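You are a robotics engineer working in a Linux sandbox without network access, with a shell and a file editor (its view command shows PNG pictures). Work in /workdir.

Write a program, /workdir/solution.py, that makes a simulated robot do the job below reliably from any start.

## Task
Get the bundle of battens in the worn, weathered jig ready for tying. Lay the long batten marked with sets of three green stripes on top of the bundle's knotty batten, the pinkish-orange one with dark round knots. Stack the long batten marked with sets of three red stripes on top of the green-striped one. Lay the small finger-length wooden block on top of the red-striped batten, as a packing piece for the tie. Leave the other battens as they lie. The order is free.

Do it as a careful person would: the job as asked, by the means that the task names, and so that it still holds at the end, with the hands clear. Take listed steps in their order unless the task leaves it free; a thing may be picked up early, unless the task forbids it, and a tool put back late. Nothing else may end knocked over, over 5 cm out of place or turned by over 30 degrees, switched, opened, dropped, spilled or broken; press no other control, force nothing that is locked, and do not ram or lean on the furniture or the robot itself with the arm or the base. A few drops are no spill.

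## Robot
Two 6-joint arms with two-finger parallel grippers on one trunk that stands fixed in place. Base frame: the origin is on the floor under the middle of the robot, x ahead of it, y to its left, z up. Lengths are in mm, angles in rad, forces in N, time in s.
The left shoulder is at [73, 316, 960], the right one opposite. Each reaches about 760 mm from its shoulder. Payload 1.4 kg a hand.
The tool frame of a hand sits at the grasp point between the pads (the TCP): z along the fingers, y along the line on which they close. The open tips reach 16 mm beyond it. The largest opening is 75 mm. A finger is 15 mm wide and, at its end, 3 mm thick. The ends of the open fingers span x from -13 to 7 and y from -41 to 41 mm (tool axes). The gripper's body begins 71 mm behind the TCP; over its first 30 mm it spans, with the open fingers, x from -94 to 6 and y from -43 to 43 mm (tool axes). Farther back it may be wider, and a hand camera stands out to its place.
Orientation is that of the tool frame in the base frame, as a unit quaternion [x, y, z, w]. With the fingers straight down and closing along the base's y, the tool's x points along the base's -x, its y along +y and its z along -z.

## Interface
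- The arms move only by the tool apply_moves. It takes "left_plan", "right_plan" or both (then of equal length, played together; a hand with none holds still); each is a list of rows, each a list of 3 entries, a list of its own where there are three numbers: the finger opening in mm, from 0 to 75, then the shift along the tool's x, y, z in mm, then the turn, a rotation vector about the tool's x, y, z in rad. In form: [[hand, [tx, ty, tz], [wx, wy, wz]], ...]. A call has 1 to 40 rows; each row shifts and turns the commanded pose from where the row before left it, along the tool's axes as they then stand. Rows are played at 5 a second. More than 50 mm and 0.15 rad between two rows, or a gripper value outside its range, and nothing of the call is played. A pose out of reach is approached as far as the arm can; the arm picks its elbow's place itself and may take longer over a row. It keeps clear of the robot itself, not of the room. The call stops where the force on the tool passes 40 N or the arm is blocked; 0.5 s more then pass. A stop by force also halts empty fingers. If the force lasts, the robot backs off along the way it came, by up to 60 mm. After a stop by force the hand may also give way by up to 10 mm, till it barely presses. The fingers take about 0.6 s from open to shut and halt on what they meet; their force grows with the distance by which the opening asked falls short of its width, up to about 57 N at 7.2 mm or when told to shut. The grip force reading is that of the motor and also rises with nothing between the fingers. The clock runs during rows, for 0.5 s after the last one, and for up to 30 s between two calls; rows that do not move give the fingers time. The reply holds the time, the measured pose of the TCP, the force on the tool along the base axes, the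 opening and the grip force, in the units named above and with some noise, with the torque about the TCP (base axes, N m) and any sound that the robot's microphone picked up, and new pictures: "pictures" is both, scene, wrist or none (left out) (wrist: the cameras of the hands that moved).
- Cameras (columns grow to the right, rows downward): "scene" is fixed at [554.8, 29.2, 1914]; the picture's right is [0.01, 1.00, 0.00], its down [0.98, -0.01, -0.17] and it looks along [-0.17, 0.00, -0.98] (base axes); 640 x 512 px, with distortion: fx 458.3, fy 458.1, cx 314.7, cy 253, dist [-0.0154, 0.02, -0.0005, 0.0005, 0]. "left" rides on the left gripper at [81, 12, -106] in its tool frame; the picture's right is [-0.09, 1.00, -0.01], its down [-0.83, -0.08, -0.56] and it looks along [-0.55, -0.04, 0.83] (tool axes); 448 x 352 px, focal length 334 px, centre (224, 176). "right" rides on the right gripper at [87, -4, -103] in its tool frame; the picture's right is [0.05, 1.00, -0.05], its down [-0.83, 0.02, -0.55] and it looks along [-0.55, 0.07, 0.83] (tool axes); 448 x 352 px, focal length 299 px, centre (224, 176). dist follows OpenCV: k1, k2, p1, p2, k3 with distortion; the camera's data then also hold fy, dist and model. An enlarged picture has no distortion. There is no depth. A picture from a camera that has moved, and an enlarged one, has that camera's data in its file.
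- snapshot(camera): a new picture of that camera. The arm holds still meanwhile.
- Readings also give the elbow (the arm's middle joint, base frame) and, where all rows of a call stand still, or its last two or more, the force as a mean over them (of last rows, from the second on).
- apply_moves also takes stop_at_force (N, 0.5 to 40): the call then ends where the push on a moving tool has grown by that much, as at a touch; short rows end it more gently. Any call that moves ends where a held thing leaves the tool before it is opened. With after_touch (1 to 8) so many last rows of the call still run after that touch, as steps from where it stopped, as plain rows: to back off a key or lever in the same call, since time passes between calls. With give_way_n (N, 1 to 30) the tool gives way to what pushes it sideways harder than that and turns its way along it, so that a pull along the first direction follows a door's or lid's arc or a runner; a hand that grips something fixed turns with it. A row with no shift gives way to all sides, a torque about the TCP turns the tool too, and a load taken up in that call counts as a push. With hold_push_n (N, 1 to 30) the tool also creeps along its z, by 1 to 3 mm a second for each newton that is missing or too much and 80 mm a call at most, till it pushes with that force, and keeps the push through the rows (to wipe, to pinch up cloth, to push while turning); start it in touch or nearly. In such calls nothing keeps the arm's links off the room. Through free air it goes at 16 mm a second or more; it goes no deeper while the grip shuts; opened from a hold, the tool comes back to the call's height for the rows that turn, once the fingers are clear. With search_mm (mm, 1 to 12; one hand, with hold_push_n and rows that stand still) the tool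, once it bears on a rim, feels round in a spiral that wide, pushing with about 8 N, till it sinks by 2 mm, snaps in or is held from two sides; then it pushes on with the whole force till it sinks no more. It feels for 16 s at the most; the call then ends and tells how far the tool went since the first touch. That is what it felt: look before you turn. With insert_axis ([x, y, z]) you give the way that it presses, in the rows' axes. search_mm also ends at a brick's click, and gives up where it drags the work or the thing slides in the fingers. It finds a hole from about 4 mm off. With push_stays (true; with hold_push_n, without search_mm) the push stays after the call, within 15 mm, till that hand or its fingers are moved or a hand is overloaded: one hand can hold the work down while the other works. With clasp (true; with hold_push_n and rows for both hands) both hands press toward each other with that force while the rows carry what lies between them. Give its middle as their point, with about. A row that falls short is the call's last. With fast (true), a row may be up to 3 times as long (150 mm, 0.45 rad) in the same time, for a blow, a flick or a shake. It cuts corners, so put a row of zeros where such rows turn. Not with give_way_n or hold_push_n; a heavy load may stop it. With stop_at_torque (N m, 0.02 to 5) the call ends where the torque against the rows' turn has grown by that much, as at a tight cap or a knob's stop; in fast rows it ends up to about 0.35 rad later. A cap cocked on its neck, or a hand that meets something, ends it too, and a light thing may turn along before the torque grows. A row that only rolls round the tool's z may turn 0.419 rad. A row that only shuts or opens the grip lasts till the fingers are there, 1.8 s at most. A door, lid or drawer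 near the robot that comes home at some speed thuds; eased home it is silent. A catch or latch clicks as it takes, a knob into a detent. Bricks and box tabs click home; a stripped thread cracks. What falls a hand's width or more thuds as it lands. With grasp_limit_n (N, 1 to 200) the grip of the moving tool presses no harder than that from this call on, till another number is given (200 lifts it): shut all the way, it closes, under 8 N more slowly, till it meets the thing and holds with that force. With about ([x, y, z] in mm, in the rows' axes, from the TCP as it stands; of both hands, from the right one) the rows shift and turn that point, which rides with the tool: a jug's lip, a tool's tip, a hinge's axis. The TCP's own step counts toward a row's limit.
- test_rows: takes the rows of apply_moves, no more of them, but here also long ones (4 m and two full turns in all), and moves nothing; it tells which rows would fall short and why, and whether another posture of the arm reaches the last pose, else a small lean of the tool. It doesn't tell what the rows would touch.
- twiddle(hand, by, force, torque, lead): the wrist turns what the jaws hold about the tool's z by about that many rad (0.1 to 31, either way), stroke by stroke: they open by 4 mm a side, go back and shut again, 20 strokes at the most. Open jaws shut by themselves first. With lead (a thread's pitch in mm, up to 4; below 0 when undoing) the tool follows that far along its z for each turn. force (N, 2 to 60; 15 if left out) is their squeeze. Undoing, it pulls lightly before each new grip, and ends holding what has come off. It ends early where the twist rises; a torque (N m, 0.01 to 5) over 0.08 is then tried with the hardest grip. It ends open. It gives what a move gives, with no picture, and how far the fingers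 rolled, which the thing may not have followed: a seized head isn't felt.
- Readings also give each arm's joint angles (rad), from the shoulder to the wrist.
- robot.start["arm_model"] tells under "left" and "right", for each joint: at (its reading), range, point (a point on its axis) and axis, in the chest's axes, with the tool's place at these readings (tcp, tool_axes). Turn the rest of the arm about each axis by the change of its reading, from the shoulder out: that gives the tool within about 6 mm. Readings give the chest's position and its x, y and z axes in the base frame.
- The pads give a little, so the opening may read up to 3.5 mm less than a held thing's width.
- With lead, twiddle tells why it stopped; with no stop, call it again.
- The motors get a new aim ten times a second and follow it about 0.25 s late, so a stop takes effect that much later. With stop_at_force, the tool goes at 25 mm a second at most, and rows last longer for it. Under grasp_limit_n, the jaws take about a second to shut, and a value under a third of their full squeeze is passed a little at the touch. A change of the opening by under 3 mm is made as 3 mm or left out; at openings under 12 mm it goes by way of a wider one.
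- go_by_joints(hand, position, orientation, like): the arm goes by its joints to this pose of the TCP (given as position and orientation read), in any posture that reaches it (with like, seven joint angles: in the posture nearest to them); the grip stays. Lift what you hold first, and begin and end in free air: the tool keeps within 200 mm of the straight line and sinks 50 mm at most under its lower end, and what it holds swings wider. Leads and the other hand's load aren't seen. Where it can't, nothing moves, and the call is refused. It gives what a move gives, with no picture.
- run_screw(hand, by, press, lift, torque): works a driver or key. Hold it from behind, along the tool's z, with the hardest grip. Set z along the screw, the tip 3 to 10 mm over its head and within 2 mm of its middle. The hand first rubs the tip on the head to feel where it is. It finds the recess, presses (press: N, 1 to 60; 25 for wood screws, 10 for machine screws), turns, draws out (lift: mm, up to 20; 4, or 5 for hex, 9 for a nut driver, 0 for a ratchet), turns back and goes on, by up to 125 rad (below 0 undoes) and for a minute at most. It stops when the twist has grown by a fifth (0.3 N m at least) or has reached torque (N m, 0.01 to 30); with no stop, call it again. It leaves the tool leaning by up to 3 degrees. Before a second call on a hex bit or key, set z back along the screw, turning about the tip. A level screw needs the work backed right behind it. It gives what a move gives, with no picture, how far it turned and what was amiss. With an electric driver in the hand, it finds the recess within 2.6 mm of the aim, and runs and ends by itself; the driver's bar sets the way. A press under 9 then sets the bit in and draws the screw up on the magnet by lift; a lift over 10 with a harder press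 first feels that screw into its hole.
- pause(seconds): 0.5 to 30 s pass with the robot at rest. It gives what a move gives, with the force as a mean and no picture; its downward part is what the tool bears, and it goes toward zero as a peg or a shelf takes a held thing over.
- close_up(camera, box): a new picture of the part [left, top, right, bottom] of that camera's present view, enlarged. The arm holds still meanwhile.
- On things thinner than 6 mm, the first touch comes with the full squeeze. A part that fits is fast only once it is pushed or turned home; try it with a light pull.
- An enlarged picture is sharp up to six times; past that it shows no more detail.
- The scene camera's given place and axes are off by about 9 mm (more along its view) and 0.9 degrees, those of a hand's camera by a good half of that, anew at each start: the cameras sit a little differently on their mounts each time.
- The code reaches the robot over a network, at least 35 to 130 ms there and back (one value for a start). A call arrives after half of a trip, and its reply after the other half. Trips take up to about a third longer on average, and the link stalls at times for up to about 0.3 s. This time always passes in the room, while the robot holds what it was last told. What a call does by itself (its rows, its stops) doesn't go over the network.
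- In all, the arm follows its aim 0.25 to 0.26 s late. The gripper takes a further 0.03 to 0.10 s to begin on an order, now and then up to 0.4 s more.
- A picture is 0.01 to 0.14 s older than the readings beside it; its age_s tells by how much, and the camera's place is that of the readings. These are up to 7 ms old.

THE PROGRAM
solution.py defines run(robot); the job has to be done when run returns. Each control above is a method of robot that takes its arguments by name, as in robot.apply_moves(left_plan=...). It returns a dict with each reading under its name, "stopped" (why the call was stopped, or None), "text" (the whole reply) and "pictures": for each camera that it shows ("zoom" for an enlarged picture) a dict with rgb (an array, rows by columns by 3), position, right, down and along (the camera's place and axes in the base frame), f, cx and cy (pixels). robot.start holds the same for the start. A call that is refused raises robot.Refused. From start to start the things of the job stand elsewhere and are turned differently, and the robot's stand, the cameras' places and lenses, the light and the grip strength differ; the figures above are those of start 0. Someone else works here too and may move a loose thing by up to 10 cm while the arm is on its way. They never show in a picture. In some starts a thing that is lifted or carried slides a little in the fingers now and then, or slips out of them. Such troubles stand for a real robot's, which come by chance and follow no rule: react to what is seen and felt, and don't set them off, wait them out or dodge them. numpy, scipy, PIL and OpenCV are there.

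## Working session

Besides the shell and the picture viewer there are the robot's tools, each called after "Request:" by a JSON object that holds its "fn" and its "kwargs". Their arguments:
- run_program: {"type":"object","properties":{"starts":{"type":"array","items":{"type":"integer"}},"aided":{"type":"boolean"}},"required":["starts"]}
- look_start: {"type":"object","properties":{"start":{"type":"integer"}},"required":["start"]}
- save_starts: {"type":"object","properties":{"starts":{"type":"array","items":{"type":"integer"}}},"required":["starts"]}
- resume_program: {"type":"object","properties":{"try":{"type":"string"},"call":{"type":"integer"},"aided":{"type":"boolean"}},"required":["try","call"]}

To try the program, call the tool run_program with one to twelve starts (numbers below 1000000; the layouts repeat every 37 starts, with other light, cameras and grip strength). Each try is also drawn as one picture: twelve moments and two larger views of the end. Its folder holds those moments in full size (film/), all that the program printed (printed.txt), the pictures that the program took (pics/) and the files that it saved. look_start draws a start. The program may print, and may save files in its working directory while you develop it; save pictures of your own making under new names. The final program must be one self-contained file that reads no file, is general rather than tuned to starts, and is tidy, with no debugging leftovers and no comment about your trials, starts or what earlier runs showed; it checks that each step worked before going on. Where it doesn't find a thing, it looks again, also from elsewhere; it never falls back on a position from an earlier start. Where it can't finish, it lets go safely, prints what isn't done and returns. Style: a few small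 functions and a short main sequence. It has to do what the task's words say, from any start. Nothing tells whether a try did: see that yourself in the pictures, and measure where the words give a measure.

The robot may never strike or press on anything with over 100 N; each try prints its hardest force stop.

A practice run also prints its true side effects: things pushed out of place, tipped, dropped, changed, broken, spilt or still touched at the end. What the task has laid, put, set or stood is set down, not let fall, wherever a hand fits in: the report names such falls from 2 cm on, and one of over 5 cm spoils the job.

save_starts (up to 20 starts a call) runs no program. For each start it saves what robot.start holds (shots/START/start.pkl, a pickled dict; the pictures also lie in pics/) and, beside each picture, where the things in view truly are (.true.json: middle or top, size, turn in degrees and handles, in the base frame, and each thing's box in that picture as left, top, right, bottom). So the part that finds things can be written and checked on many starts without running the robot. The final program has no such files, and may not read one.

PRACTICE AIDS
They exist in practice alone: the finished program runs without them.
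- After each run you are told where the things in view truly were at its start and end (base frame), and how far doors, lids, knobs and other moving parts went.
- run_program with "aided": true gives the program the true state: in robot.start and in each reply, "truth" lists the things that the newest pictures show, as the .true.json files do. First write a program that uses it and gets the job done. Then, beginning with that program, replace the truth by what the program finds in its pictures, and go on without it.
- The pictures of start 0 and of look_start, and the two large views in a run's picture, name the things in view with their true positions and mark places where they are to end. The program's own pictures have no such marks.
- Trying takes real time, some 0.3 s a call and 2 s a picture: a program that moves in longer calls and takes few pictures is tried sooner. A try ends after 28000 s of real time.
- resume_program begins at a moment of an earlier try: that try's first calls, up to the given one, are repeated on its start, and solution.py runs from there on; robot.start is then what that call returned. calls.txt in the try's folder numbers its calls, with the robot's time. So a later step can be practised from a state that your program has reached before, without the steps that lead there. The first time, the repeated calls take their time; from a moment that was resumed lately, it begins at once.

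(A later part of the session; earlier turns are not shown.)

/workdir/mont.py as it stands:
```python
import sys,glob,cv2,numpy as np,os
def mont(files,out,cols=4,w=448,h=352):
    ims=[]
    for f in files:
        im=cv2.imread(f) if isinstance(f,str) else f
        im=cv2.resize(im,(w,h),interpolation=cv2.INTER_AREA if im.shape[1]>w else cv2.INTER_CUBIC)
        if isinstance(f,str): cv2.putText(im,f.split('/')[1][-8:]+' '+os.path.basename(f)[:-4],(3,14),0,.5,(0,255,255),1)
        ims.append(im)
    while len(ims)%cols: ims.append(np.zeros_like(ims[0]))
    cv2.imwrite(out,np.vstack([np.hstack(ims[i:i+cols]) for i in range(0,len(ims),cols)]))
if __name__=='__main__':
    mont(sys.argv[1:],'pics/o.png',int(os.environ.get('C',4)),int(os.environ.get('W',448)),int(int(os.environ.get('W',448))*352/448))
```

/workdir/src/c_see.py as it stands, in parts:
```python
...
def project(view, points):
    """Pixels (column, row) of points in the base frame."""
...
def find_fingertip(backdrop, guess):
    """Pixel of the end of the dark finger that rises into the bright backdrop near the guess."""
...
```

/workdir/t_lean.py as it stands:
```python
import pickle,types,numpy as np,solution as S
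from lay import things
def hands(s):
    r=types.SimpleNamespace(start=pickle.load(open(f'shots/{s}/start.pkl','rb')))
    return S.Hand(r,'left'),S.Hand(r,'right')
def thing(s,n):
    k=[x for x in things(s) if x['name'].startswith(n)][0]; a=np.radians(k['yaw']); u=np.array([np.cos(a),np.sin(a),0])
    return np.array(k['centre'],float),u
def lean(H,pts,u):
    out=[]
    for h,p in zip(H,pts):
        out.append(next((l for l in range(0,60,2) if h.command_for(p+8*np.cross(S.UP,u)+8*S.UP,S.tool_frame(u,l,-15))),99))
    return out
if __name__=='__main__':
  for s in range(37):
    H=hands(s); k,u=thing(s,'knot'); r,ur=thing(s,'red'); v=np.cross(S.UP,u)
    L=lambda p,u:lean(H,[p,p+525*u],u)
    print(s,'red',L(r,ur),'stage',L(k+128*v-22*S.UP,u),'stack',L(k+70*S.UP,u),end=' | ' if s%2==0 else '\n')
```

View /workdir/pics/o.png

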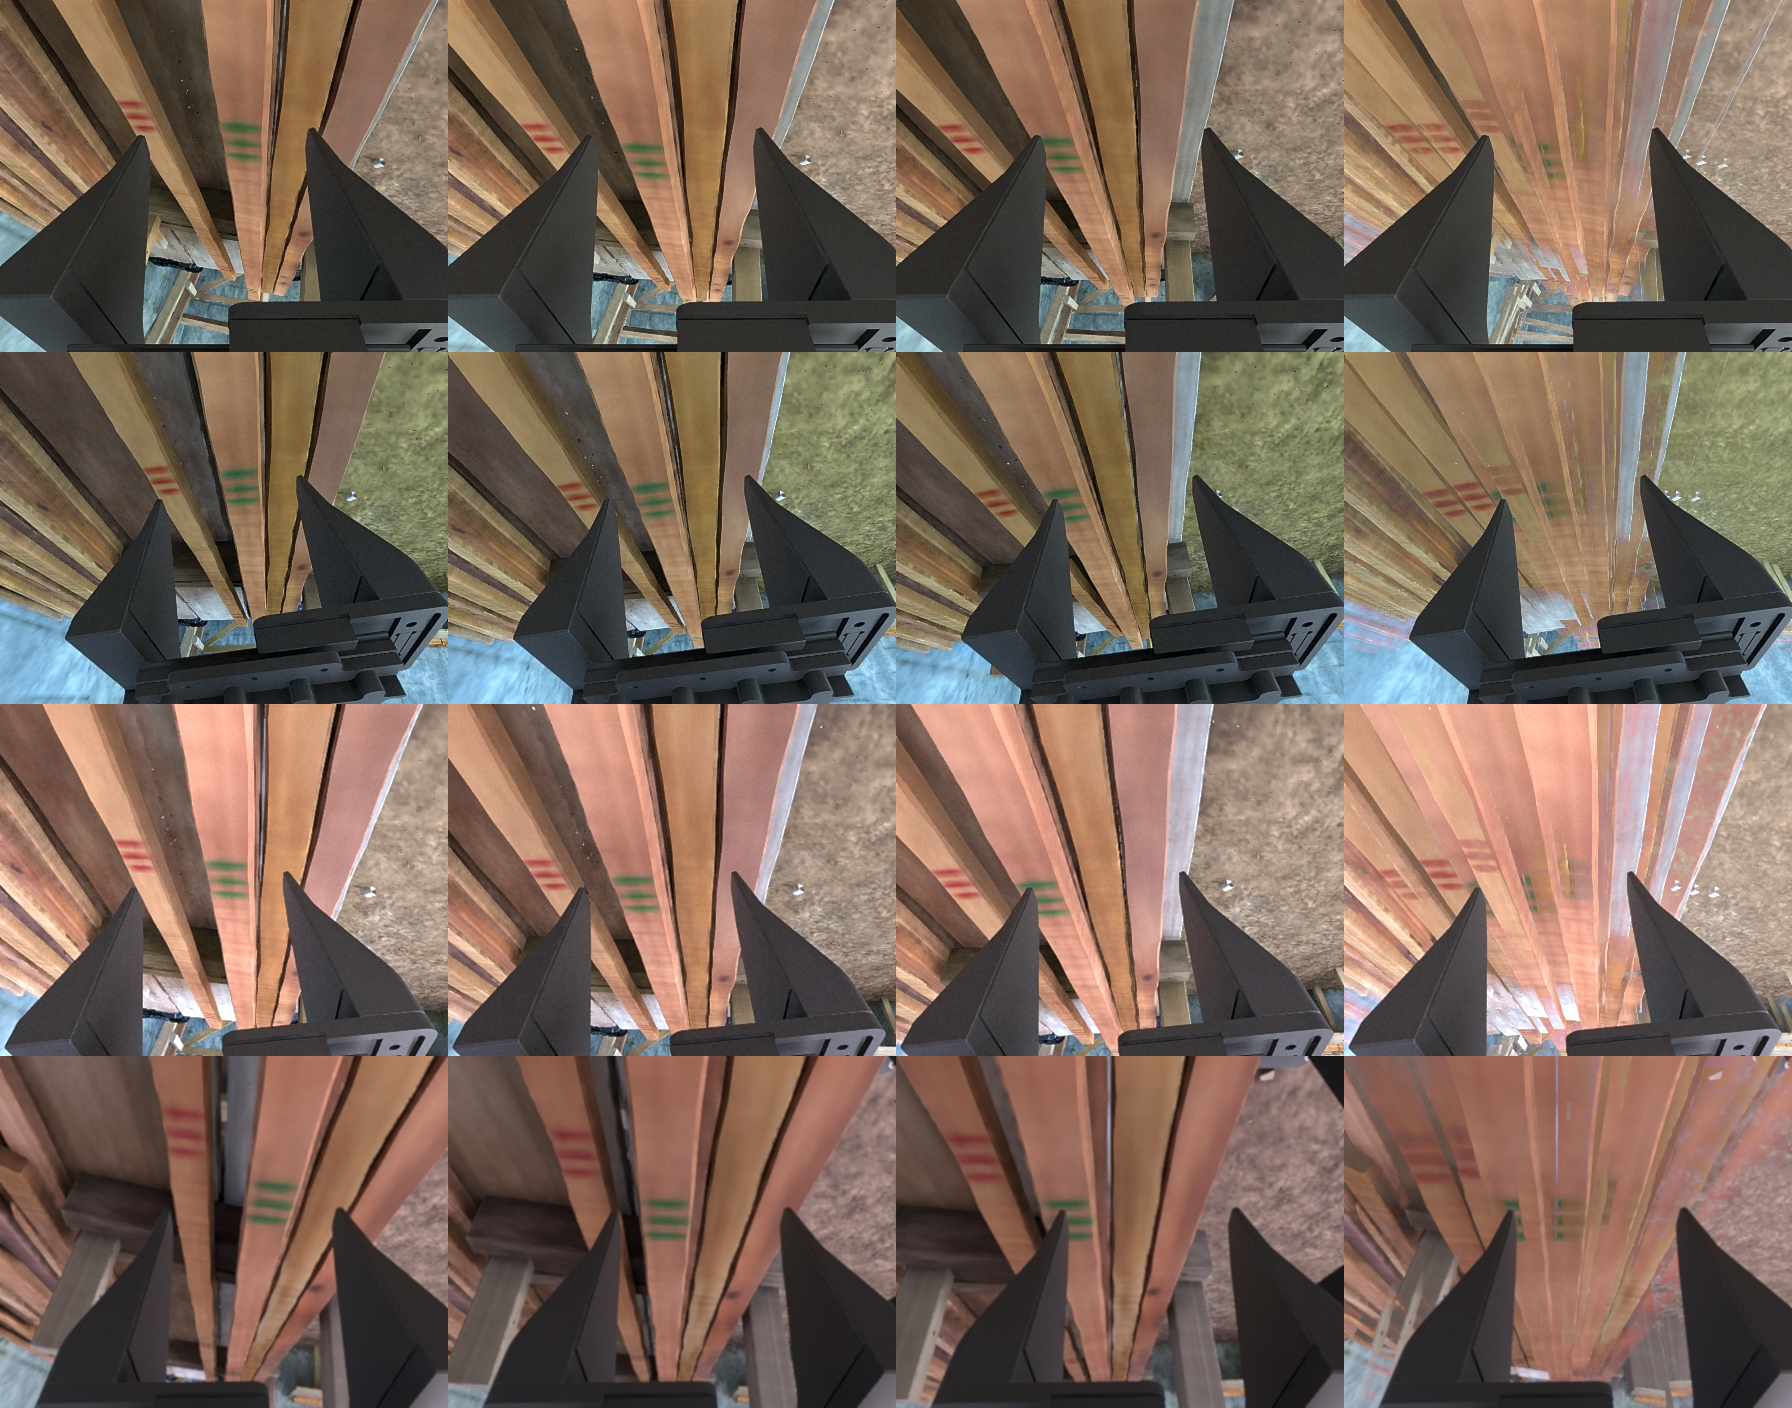

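```bash
cd /workdir && cat > t1.py <<'E'
import glob,cv2,numpy as np,solution as S
from t_lean import hands
from mont import mont
ims=[]
for s,side in ((21,'left'),(14,'left'),(18,'left'),(26,'right'),(26,'left'),(27,'right'),(24,'right'),(22,'left')):
    fs=sorted(glob.glob(f'runs/011_start{s}/pics/*_{side}.png'))
    fs=[f for f in fs if not f.split('/')[-1].startswith('000')]
    M=np.max([cv2.imread(f) for f in fs[1:4]],0)
    h=hands(s)[side=='right']; v=h.robot.start['pictures'][side]
    tips = h.tip + h.turn.apply([[5, -39, 0], [5, 39, 0]])
    for g in S.project(v,tips):
        p=S.find_fingertip(M[...,2].astype(np.float32),g)
        im=cv2.resize(cv2.getRectSubPix(M,(49,49),tuple(g)),None,fx=4,fy=4)
        cv2.circle(im,(98,98),2,(255,0,0),-1); cv2.circle(im,np.int32((p-g)*4+98),2,(0,255,0),-1); ims.append(im)
mont(ims,'pics/o.png',8,196,196)
E
python t1.py
```

```text
(no output)
```

View /workdir/pics/o.png

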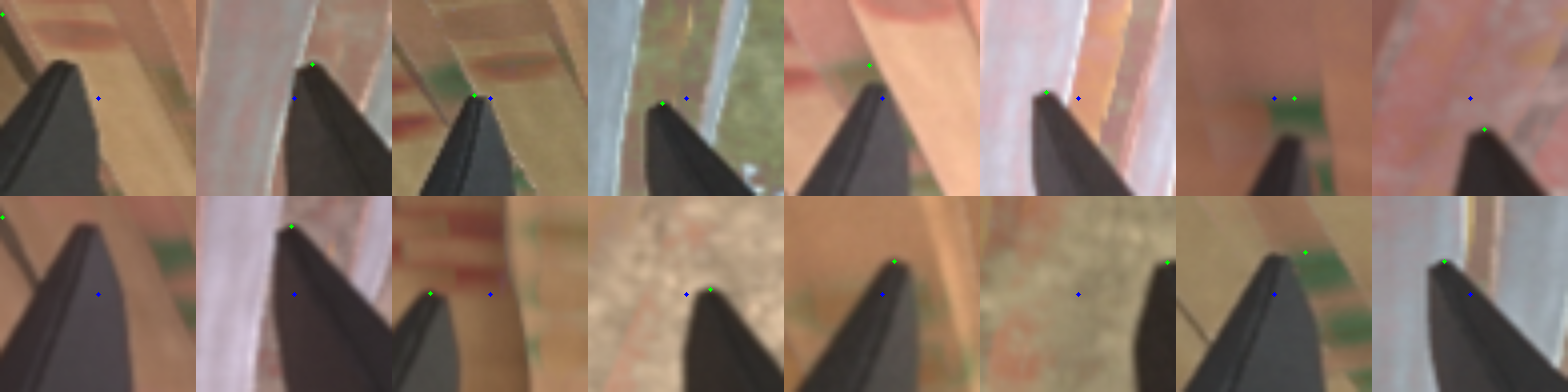

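```bash
cd /workdir && grep -B8 -m1 'time_s' runs/011_start5/log.txt | cut -c1-230; grep -A14 -m1 'fell short' runs/011_start5/log.txt | cut -c1-200; sed -n 62,68p runs/011_start5/calls.txt | cut -c1-400; cat > t2.py <<'E'
import pickle,sys,cv2
from mont import mont
ims=[]
for a in sys.argv[1:]:
    r,ks=a.split(':'); V=pickle.load(open(f'runs/{r.replace("_","_start")}/views.pkl','rb'))
    for k in ks.split(','):
        im=V[int(k)]['rgb'][...,::-1].copy(); cv2.putText(im,f'{r}:{k}',(3,14),0,.5,(0,255,255),1); ims.append(im)
mont(ims,'pics/o.png',min(4,len(ims)))
E
python t2.py 011_5:36,37,38 011_22:48,49,50 011_31:42,44; grep -E '^(view|lay_|error)' runs/011_start5/log.txt | tail -n 28 | head -12 | tr '\n' ';'
```

```text
  mv reach<carry_batten<lay_batten | l [435.8 409.3 903.9] e[0.8 3.1 1.1] r[ 0.9 -0.4 -0.1] ln0 g32.0 | r [ 419.4 -131.3  904.2] e[-0.6  1.9 -5.7] r[ 0.3  1.3 -0. ] ln0 g32.0
  mv shift<settle<carry_batten | l [435.8 409.3 903.9] e[0.7 2.  0.7] r[ 0.8 -0.4 -0.2] ln0 g32.0 | r [ 419.4 -131.3  904.2] e[-0.5  1.2 -5.2] r[ 0.3  1.4 -0.1] ln0 g32.0
  mv shift<settle<carry_batten | l [435.8 409.3 903.9] e[0.2 1.9 0.3] r[ 0.5 -0.4  0.1] ln0 g32.0 | r [ 419.4 -131.3  904.2] e[-1.   0.3 -3.9] r[ 0.   1.5 -0.1] ln0 g32.0
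  mv shift<settle<carry_batten | l [435.8 409.3 903.9] e[-0.2 -0.2 -0.7] r[ 0.1 -0.3 -0.1] ln0 g32.0 | r [ 419.4 -131.3  904.2] e[-0.7 -1.3 -0.9] r[-0.4  1.5 -0.1] ln0 g32.0
  mv reach<carry_batten<lay_batten | l [435.8 409.3 892.9] e[ 0.6 -0.3  3.2] r[ 0.1 -0.7 -0. ] ln0 g32.0 | r [ 419.4 -131.3  893.2] e[-0.1 -1.5  4.4] r[-0.5  1.2 -0.2] ln0 g32.0
  mv shift<settle<carry_batten | l [435.8 409.3 892.9] e[ 0.4 -0.2  0.4] r[ 0.1 -0.9 -0.1] ln0 g32.0 | r [ 419.4 -131.3  893.2] e[-0.1 -2.1  1.6] r[-0.4  1.1 -0.2] ln0 g32.0
  mv shift<settle<carry_batten | l [435.8 409.3 892.9] e[ 0.4 -0.3 -0.2] r[ 0.1 -0.9 -0.1] ln0 g32.0 | r [ 419.4 -131.3  893.2] e[-0.4 -1.4  1. ] r[-0.4  1.1 -0.1] ln0 g32.0
  mv shift<set_down<carry_batten | l [435.8 409.3 885.9] e[-0.2  0.7  1. ] r[ 0.1 -0.8  0. ] ln0 g32.0 | r [ 419.4 -131.3  886.2] e[-0.9 -1.   1. ] r[-0.2  1.1 -0.2] ln0 g32.0
time_s: 71.6
lay_batten: a move was stopped: it fell short
  mv rise<park<search_batten | l [433.7 409.6 995. ] e[-11.5  -3.1 -13. ] r[-0.3  0.5  0.2] ln-0 g46.0
  mv rise<park<search_batten | r [ 425.6 -128.9  995. ] e[ 1.3 -0.3  1.7] r[ 0.4 -0.9 -0.2] ln-0 g46.0
  mv stand_by<park<search_batten | l [330. 350. 995.] e[-6.5 -1.6 -6.7] r[ 0.2 -0.6  0.6] ln0 g46.0 | r [ 330. -350.  995.] e[ 2.4  4.7 -0.4] r[ 1.  -0.4  0.3] ln0 g46.0
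  mv stand_by<park<search_batten | l [170. 520. 995.] e[-12.8  -3.5  -6.8] r[ 0.2 -0.2  0.3] ln0 g46.0 | r [ 170. -520.  995.] e[-1.2  6.2 -1.4] r[ 0.6 -0.1 -0.4] ln0 g46.0
resync left [-12.8  -3.5  -6.8]
view 28 scene
view 29 scene
  mv stand_by<search_batten<lay_batten | l [330. 350. 995.] e[ 2.5 -1.2  2.1] r[-0.3 -0.8 -0.1] ln0 g46.0 | r [ 330. -350.  995.] e[-1.5  0.6 -0.9] r[ 1.  -0.7 -0.1] ln0 g46.0
  mv reach<hover<measure_batten | l [ 411.5  288.5 1001. ] e[ 2.3 -0.9  4. ] r[-0.7 -0.1 -0.5] ln-4 g74.8 | r [ 401. -242. 1001.] e[-1.9  0.4  1.2] r[ 0.4 -0.3 -1. ] ln-4 g74.8
view 30 left
view 31 right
  mv reach<hover<measure_batten | l [438.1 361.  939.8] e[ 1.2 -1.2  5.7] r[-0.1 -0.4 -0.2] ln0 g74.8 | r [ 413.2 -176.8  944.8] e[1.8 2.  5.3] r[ 0.9 -1.1 -0.3] ln0 g74.8
view 32 left
view 33 right
62 58.4 s apply_moves
63 60.6 s apply_moves
64 62.1 s apply_moves
65 63.3 s apply_moves
66 64.5 s apply_moves
67 65.9 s apply_moves
68 67.1 s apply_moves
error red [ 5.4 -1. ] [0.6 0.6];view 48 left;view 49 right;error red [ 5.4 -1.5] [0.5 0.6];view 50 left;view 51 right;lay_batten: the red-striped batten does not lie in its place;view 52 scene;view 53 scene;view 54 left;lay_batten: the left hand does not see the red stripes;view 55 scene;
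```

View /workdir/pics/o.png

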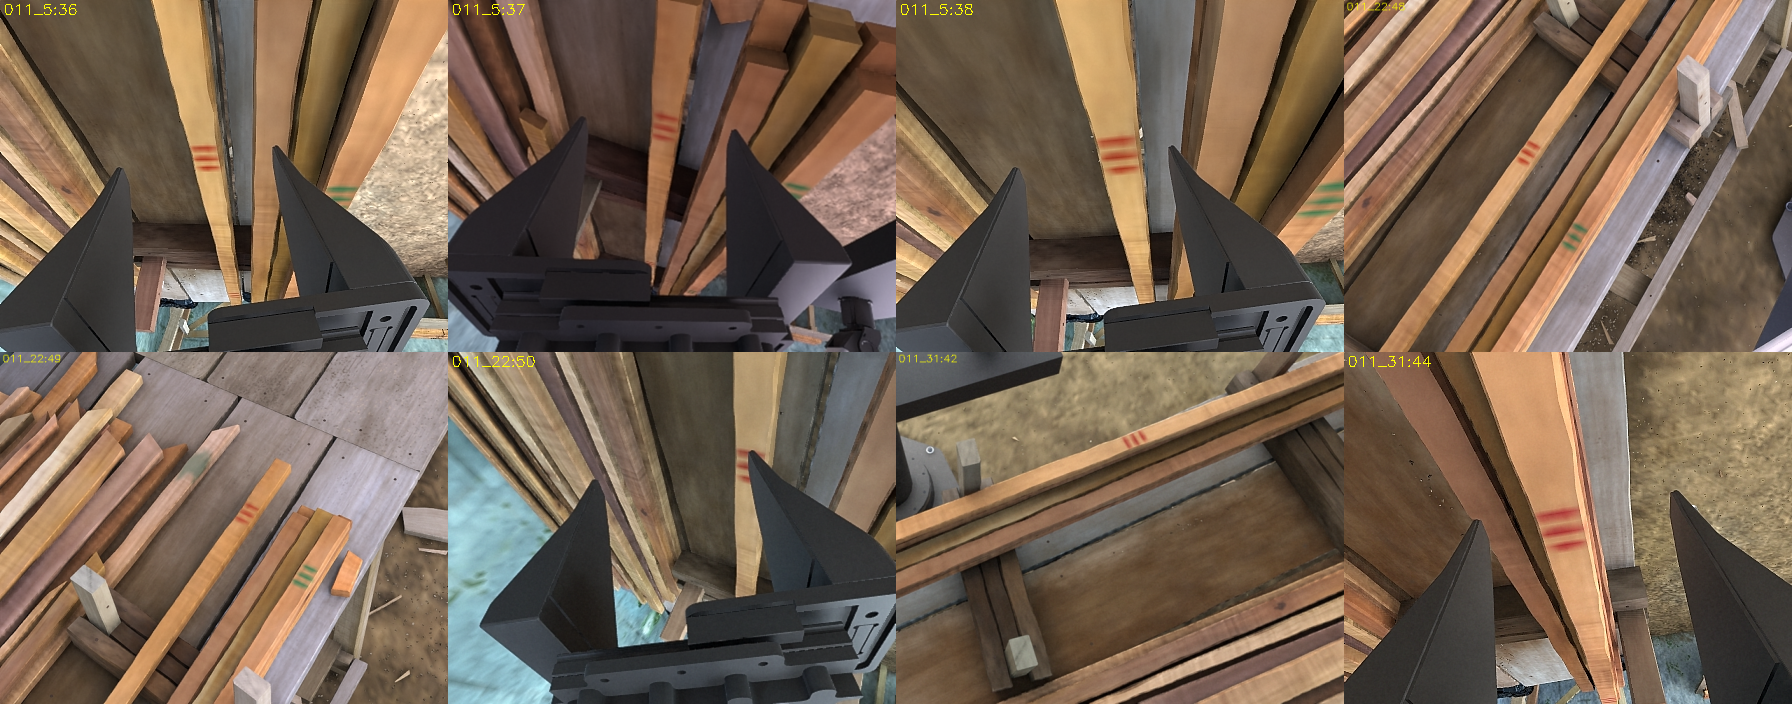

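```bash
cd /workdir && awk '/^view 47/,/^view 49/' runs/011_start5/log.txt | cut -d'|' -f1,2 | tr -s ' ' | cut -c1-130; grep -B9 -m1 'fingers do not' runs/011_start22/log.txt | tr -s ' '| cut -c1-200
```

```text
view 47 right
error red [ 5.4 -1. ] [0.6 0.6]
 mv reach<take_batten<lay_batten | l [442.7 403.5 932.5] e[ 4.2 -3.3 7.1] r[ 0.2 -0.9 -0.5] ln0 g44.0 
 mv shift<settle<take_batten | l [442.7 403.5 932.5] e[2. 0.5 1.9] r[-0. -0.3 -0.4] ln0 g44.0 
 mv shift<settle<take_batten | l [442.7 403.5 932.5] e[-0.2 -0.1 -1.8] r[-0.1 0.3 -0.1] ln0 g44.0 
 mv reach<take_batten<lay_batten | l [443. 410.2 907.4] e[ 0.1 -1.3 2.7] r[ 0.1 -0.3 0.3] ln0 g44.0 
 mv shift<grip<take_batten | l [443. 410.2 907.4] e[-2. -1.5 0.9] r[-0.1 0.2 0.5] ln0 g32.4 
gaps [32.4, 32.0] False
 mv reach<carry_batten<lay_batten | l [441. 408.7 926.3] e[ 5. -1.6 -1.8] r[-0.3 -0.5 -0.7] ln-0 g32.0 
 mv shift<settle<carry_batten | l [441. 408.7 926.3] e[ 4. -2.4 -1.1] r[-0.6 -0.4 -0.8] ln-0 g32.0 
 mv shift<settle<carry_batten | l [441. 408.7 926.3] e[ 3.9 -1.8 -0.8] r[-0.6 -0.4 -0.5] ln-0 g32.0 
 mv shift<settle<carry_batten | l [441. 408.7 926.3] e[ 2.2 -0.8 0.4] r[-0.4 -0.4 -0.3] ln-0 g32.0 
 mv reach<carry_batten<lay_batten | l [437.5 407.5 924.7] e[ 3.8 -0.4 2.1] r[-0.3 -0.7 -0.1] ln-0 g32.0 
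 mv shift<settle<carry_batten | l [437.5 407.5 924.7] e[ 3.3 -0.9 1.6] r[-0.3 -0.6 -0.1] ln-0 g32.0 
 mv shift<settle<carry_batten | l [437.5 407.5 924.7] e[ 3.4 -0.4 1.6] r[-0.3 -0.6 -0.1] ln-0 g32.0 
 mv shift<settle<carry_batten | l [437.5 407.5 924.7] e[ 3.7 -0.2 1.6] r[-0.1 -0.6 -0.1] ln-0 g32.0 
 mv shift<settle<carry_batten | l [437.5 407.5 924.7] e[3.7 0. 1.3] r[-0.1 -0.6 -0. ] ln-0 g32.0 
 mv shift<settle<carry_batten | l [437.5 407.5 924.7] e[ 3.8 -0.1 0.1] r[-0.3 -0.8 -0. ] ln-0 g32.0 
 mv reach<carry_batten<lay_batten | l [437.5 407.5 913.7] e[3.8 0.7 1.7] r[-0.2 -0.9 0.1] ln-0 g32.0 
 mv shift<settle<carry_batten | l [437.5 407.5 913.7] e[ 3.7 0.6 -0.4] r[-0.2 -0.9 0.1] ln-0 g32.0 
 mv shift<settle<carry_batten | l [437.5 407.5 913.7] e[ 3.6 0.6 -0.5] r[ 0.1 -0.8 0.1] ln-0 g32.0 
 mv shift<settle<carry_batten | l [437.5 407.5 913.7] e[ 3.6 -0. -0.4] r[ 0.1 -0.8 -0.1] ln-0 g32.0 
 mv shift<settle<carry_batten | l [437.5 407.5 913.7] e[ 3.3 0.3 -0.6] r[ 0.1 -0.8 -0.1] ln-0 g32.0 
 mv shift<settle<carry_batten | l [437.5 407.5 913.7] e[ 2.9 0.4 -0.7] r[ 0.1 -0.8 -0.1] ln-0 g32.0 
 mv shift<set_down<carry_batten | l [437.5 407.5 906.7] e[ 2.3 -0.3 2.4] r[ 0.1 -0.5 -0.1] ln-0 g32.0 
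 mv shift<set_down<carry_batten | l [437.5 407.5 906.7] e[-1.2 1.2 2.4] r[0.5 0.3 0.6] ln-0 g46.0 
 mv shift<carry_batten<lay_batten | l [437.4 398.1 940.4] e[ 1.4 -0.2 -2.1] r[ 0.2 0.6 -0.4] ln-0 g46.0 
 mv reach<hover<measure_batten | l [435.8 363.7 966.7] e[ 2.1 -1.9 -4.6] r[-0.1 0.9 -0.4] ln-0 g74.8 
view 48 left
view 49 right
view 34 left
view 35 right
error red [139.1 145.6] [-66.3 -67.9]
 mv reach<take_batten<lay_batten | l [613.3 289.6 885.3] e[-0.9 -1.6 1.8] r[ 0.3 -0.2 -0.1] ln-14 g48.6 | r [ 601.9 -234. 866.8] e[ 0.7 -1.1 6. ] r[ 0.4 -0.6 -0.1] ln-14 g48.8
 mv shift<settle<take_batten | l [613.3 289.6 885.3] e[-0.9 -1.1 1.9] r[ 0.3 -0.1 -0.2] ln-14 g48.6 | r [ 601.9 -234. 866.8] e[ 1.2 -0.7 3. ] r[ 0.1 -0.2 -0.2] ln-14 g48.8
 mv shift<settle<take_batten | l [613.3 289.6 885.3] e[ 0.5 -0.5 1.8] r[-0.2 -0.3 -0.1] ln-14 g48.6 | r [ 601.9 -234. 866.8] e[ 0.3 -0.1 0.7] r[ 0.1 -0.1 -0.1] ln-14 g48.8
 mv reach<take_batten<lay_batten | l [620.4 297.2 857.3] e[ 1.4 -0.5 5.3] r[-0.1 -0.8 -0. ] ln-14 g48.6 | r [ 609. -226.4 838.8] e[ 0.5 -0.3 1.7] r[-0. -0. 0.1] ln-14 g48.8
 mv shift<settle<take_batten | l [620.4 297.2 857.3] e[ 0.1 -0.5 -2.4] r[-0. 0.3 -0.1] ln-14 g48.6 | r [ 609. -226.4 838.8] e[1.3 0.3 1.3] r[ 0.1 -0.2 0.2] ln-14 g48.8
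 mv shift<grip<take_batten | l [620.4 297.2 857.3] e[-8.6 -0.5 2. ] r[-0. 1.9 -0.5] ln-14 g0.0 | r [ 609. -226.4 838.8] e[-2.4 0. 4.9] r[ 0.3 0.6 -0.6] ln-14 g31.9
lay_batten: the fingers do not hold it
```

```bash
cd /workdir && grep -B18 -m1 'time_s' runs/011_start5/log.txt | head -11| tr -s ' '| cut -c1-200; echo;  grep -B22 -m1 'time_s' runs/011_start31/log.txt | tr -s ' '| cut -c1-200
```

```text
 mv reach<take_batten<lay_batten | l [502.8 412.3 885.1] e[1.7 0.4 2. ] r[ 0.1 -0.2 -0. ] ln0 g44.0 | r [ 492.7 -130.4 886.3] e[3.3 1.1 4.3] r[ 0.3 -0.6 0.1] ln0 g44.0
 mv shift<settle<take_batten | l [502.8 412.3 885.1] e[ 1.4 -0. 0.4] r[ 0.1 -0.2 -0. ] ln0 g44.0 | r [ 492.7 -130.4 886.3] e[ 1.2 0.9 -1.2] r[ 0. -0.1 0.1] ln0 g44.0
 mv shift<grip<take_batten | l [502.8 412.3 885.1] e[-1.4 -1. 0.2] r[-0.1 0.3 0.4] ln0 g32.0 | r [ 492.7 -130.4 886.3] e[ 0.1 0.9 -1.4] r[ 0. 0.1 -0.1] ln0 g32.4
gaps [32.0, 32.4] False
 mv reach<carry_batten<lay_batten | l [501.5 411.3 904.3] e[ 2.4 -1.9 -7.4] r[-0.4 -0. 0.3] ln0 g32.0 | r [ 492.8 -129.5 903.8] e[-4.3 -1.5 -5.9] r[-0.1 1.4 0.4] ln0 g32.0
 mv shift<settle<carry_batten | l [501.5 411.3 904.3] e[ 2.9 -1.6 -5.9] r[-0.4 -0.1 0.4] ln0 g32.0 | r [ 492.8 -129.5 903.8] e[-4.2 -1.8 -3.3] r[-0.4 1.3 0.4] ln0 g32.0
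 mv shift<settle<carry_batten | l [501.5 411.3 904.3] e[ 3.7 0.2 -0.8] r[-0.2 -0.7 0.6] ln0 g32.0 | r [ 492.8 -129.5 903.8] e[-2. -1. -1.8] r[-0.2 0.8 0.3] ln0 g32.0
 mv shift<settle<carry_batten | l [501.5 411.3 904.3] e[ 4.2 -0.4 5. ] r[-0. -1.3 0.4] ln0 g32.0 | r [ 492.8 -129.5 903.8] e[-0.3 -2.1 5.3] r[-0.3 0.4 0.3] ln0 g32.0
 mv shift<settle<carry_batten | l [501.5 411.3 904.3] e[ 3.5 -1.1 3.5] r[-0.1 -1.2 0.4] ln0 g32.0 | r [ 492.8 -129.5 903.8] e[-1. -1.5 5.7] r[-0.5 0.4 0.5] ln0 g32.0
 mv shift<settle<carry_batten | l [501.5 411.3 904.3] e[3.1 0.3 0.7] r[ 0.4 -1.1 0.3] ln0 g32.0 | r [ 492.8 -129.5 903.8] e[-1. 0.7 -1.7] r[-0.1 0.6 0.5] ln0 g32.0
 mv reach<carry_batten<lay_batten | l [435.8 409.3 903.9] e[0.8 3.1 1.1] r[ 0.9 -0.4 -0.1] ln0 g32.0 | r [ 419.4 -131.3 904.2] e[-0.6 1.9 -5.7] r[ 0.3 1.3 -0. ] ln0 g32.0

 mv shift<settle<take_batten | l [532.6 453. 876. ] e[ 0.2 -0.8 1.2] r[ 0.3 -0.1 0.1] ln-12 g47.9 | r [573.3 -77.9 865.6] e[-0.4 -1.7 -8. ] r[-0.4 0.6 -0.1] ln-12 g47.9
 mv shift<settle<take_batten | l [532.6 453. 876. ] e[-0.9 -0.3 -1.7] r[-0.2 0.3 0.2] ln-12 g47.9 | r [573.3 -77.9 865.6] e[-0.8 -1.1 -6.1] r[-0.3 0.6 -0.1] ln-12 g47.9
 mv shift<settle<take_batten | l [532.6 453. 876. ] e[-0.4 -0.3 -1.5] r[-0.4 0.1 -0.1] ln-12 g47.9 | r [573.3 -77.9 865.6] e[-1.3 -0.3 -2.1] r[-0.3 0.5 0.1] ln-12 g47.9
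 mv shift<settle<take_batten | l [532.6 453. 876. ] e[-0.5 -0.1 -1.4] r[-0.2 0.1 -0.1] ln-12 g47.9 | r [573.3 -77.9 865.6] e[ 0.3 1. -0.8] r[-0.1 -0. 0.1] ln-12 g47.9
 mv reach<take_batten<lay_batten | l [537.9 461.1 848.3] e[ 0.3 -1.6 1.7] r[-0.1 0.1 -0. ] ln-12 g47.9 | r [578.6 -69.9 837.9] e[ 4.4 1.6 16.3] r[ 0.8 -1.6 0.3] ln-12 g47.9
 mv shift<settle<take_batten | l [537.9 461.1 848.3] e[-0.2 -0.8 1. ] r[-0.1 0.1 -0. ] ln-12 g47.9 | r [578.6 -69.9 837.9] e[0.8 0.9 3. ] r[ 0.4 -0.7 0.2] ln-12 g47.9
 mv shift<grip<take_batten | l [537.9 461.1 848.3] e[-3.6 -0.6 2.4] r[ 0.1 0.8 -0.4] ln-12 g31.7 | r [578.6 -69.9 837.9] e[-0.8 1.2 7.4] r[ 0.6 -0.3 -0.5] ln-12 g32.8
gaps [31.7, 32.8] False
 mv reach<carry_batten<lay_batten | l [534.2 460.5 928.5] e[ 4. -3.5 -10.3] r[ 0.1 0.4 -0.5] ln-20 g31.7 | r [577.8 -68.7 923.1] e[ -1.8 -4.2 -13.5] r[-0.3 1.9 -1. ] ln-20 g32.0
 mv shift<settle<carry_batten | l [534.2 460.5 928.5] e[ 2.7 -2.9 -3.7] r[ 0.2 -0. -0.6] ln-20 g31.7 | r [577.8 -68.7 923.1] e[-3.4 -4. -7.1] r[-0.2 1.6 -0.9] ln-20 g32.0
 mv shift<settle<carry_batten | l [534.2 460.5 928.5] e[ 2.5 -3.7 -0.1] r[-0.6 -0.5 -0.6] ln-20 g31.7 | r [577.8 -68.7 923.1] e[-3.5 -4.7 5.9] r[-0.8 1.2 -0.6] ln-20 g32.0
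 mv shift<settle<carry_batten | l [534.2 460.5 928.5] e[ 1.1 -0.6 2.3] r[-0.2 -0.2 -0.2] ln-20 g31.7 | r [577.8 -68.7 923.1] e[-2.2 -1.3 3.2] r[-0.3 1.3 -0.5] ln-20 g32.0
 mv reach<carry_batten<lay_batten | l [407.8 456.3 930. ] e[2.3 4.3 4.8] r[ 0.8 -0.8 -0.2] ln0 g31.7 | r [442.7 -73.5 921.7] e[5. 2.6 2.8] r[ 0.3 0.2 -0.7] ln0 g32.0
 mv shift<settle<carry_batten | l [407.8 456.3 930. ] e[0.4 3.3 4.3] r[ 0.5 -0.5 -0.3] ln0 g31.7 | r [442.7 -73.5 921.7] e[1.8 1.6 1. ] r[ 0.4 0.6 -0.9] ln0 g32.0
 mv shift<settle<carry_batten | l [407.8 456.3 930. ] e[-0.6 2.6 3.4] r[ 0.5 -0.2 -0.4] ln0 g31.7 | r [442.7 -73.5 921.7] e[0.7 1.1 0.9] r[ 0.1 0.7 -0.8] ln0 g32.0
 mv reach<carry_batten<lay_batten | l [407.8 456.3 919. ] e[-1.5 1.8 4.2] r[ 0.4 -0.1 -0.4] ln0 g31.7 | r [442.7 -73.5 910.7] e[-0.5 1. 1.8] r[ 0.2 0.8 -1. ] ln0 g32.0
 mv shift<settle<carry_batten | l [407.8 456.3 919. ] e[-0.6 1.5 3.9] r[ 0.5 -0.3 -0.5] ln0 g31.7 | r [442.7 -73.5 910.7] e[-0.4 0.8 1.6] r[ 0.1 0.8 -1. ] ln0 g32.0
 mv shift<settle<carry_batten | l [407.8 456.3 919. ] e[-0.5 0.3 2.3] r[ 0.1 -0.1 -0.5] ln0 g31.7 | r [442.7 -73.5 910.7] e[-1. 0. 1.3] r[ 0. 0.7 -1. ] ln0 g32.0
 mv shift<settle<carry_batten | l [407.8 456.3 919. ] e[-0.4 0.5 2.1] r[ 0.1 -0.3 -0.5] ln0 g31.7 | r [442.7 -73.5 910.7] e[-1. 0. 1.3] r[ 0. 0.7 -1. ] ln0 g32.0
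 mv shift<settle<carry_batten | l [407.8 456.3 919. ] e[-0.3 0.6 1.8] r[ 0.1 -0.3 -0.5] ln0 g31.7 | r [442.7 -73.5 910.7] e[-0.9 -0.1 1.2] r[ 0. 0.7 -1. ] ln0 g32.0
 mv shift<settle<carry_batten | l [407.8 456.3 919. ] e[-0.2 -0.2 0.8] r[-0. -0.3 -0.5] ln0 g31.7 | r [442.7 -73.5 910.7] e[-0.9 -0.4 1. ] r[ 0. 0.7 -1. ] ln0 g32.0
 mv shift<set_down<carry_batten | l [407.8 456.3 912. ] e[ 0.7 -0.8 0.1] r[-0.4 -0.2 -0.4] ln0 g31.7 | r [442.7 -73.5 903.7] e[-0.8 -1.9 6.1] r[-0.4 0.4 -1. ] ln0 g32.0
time_s: 228.7
```

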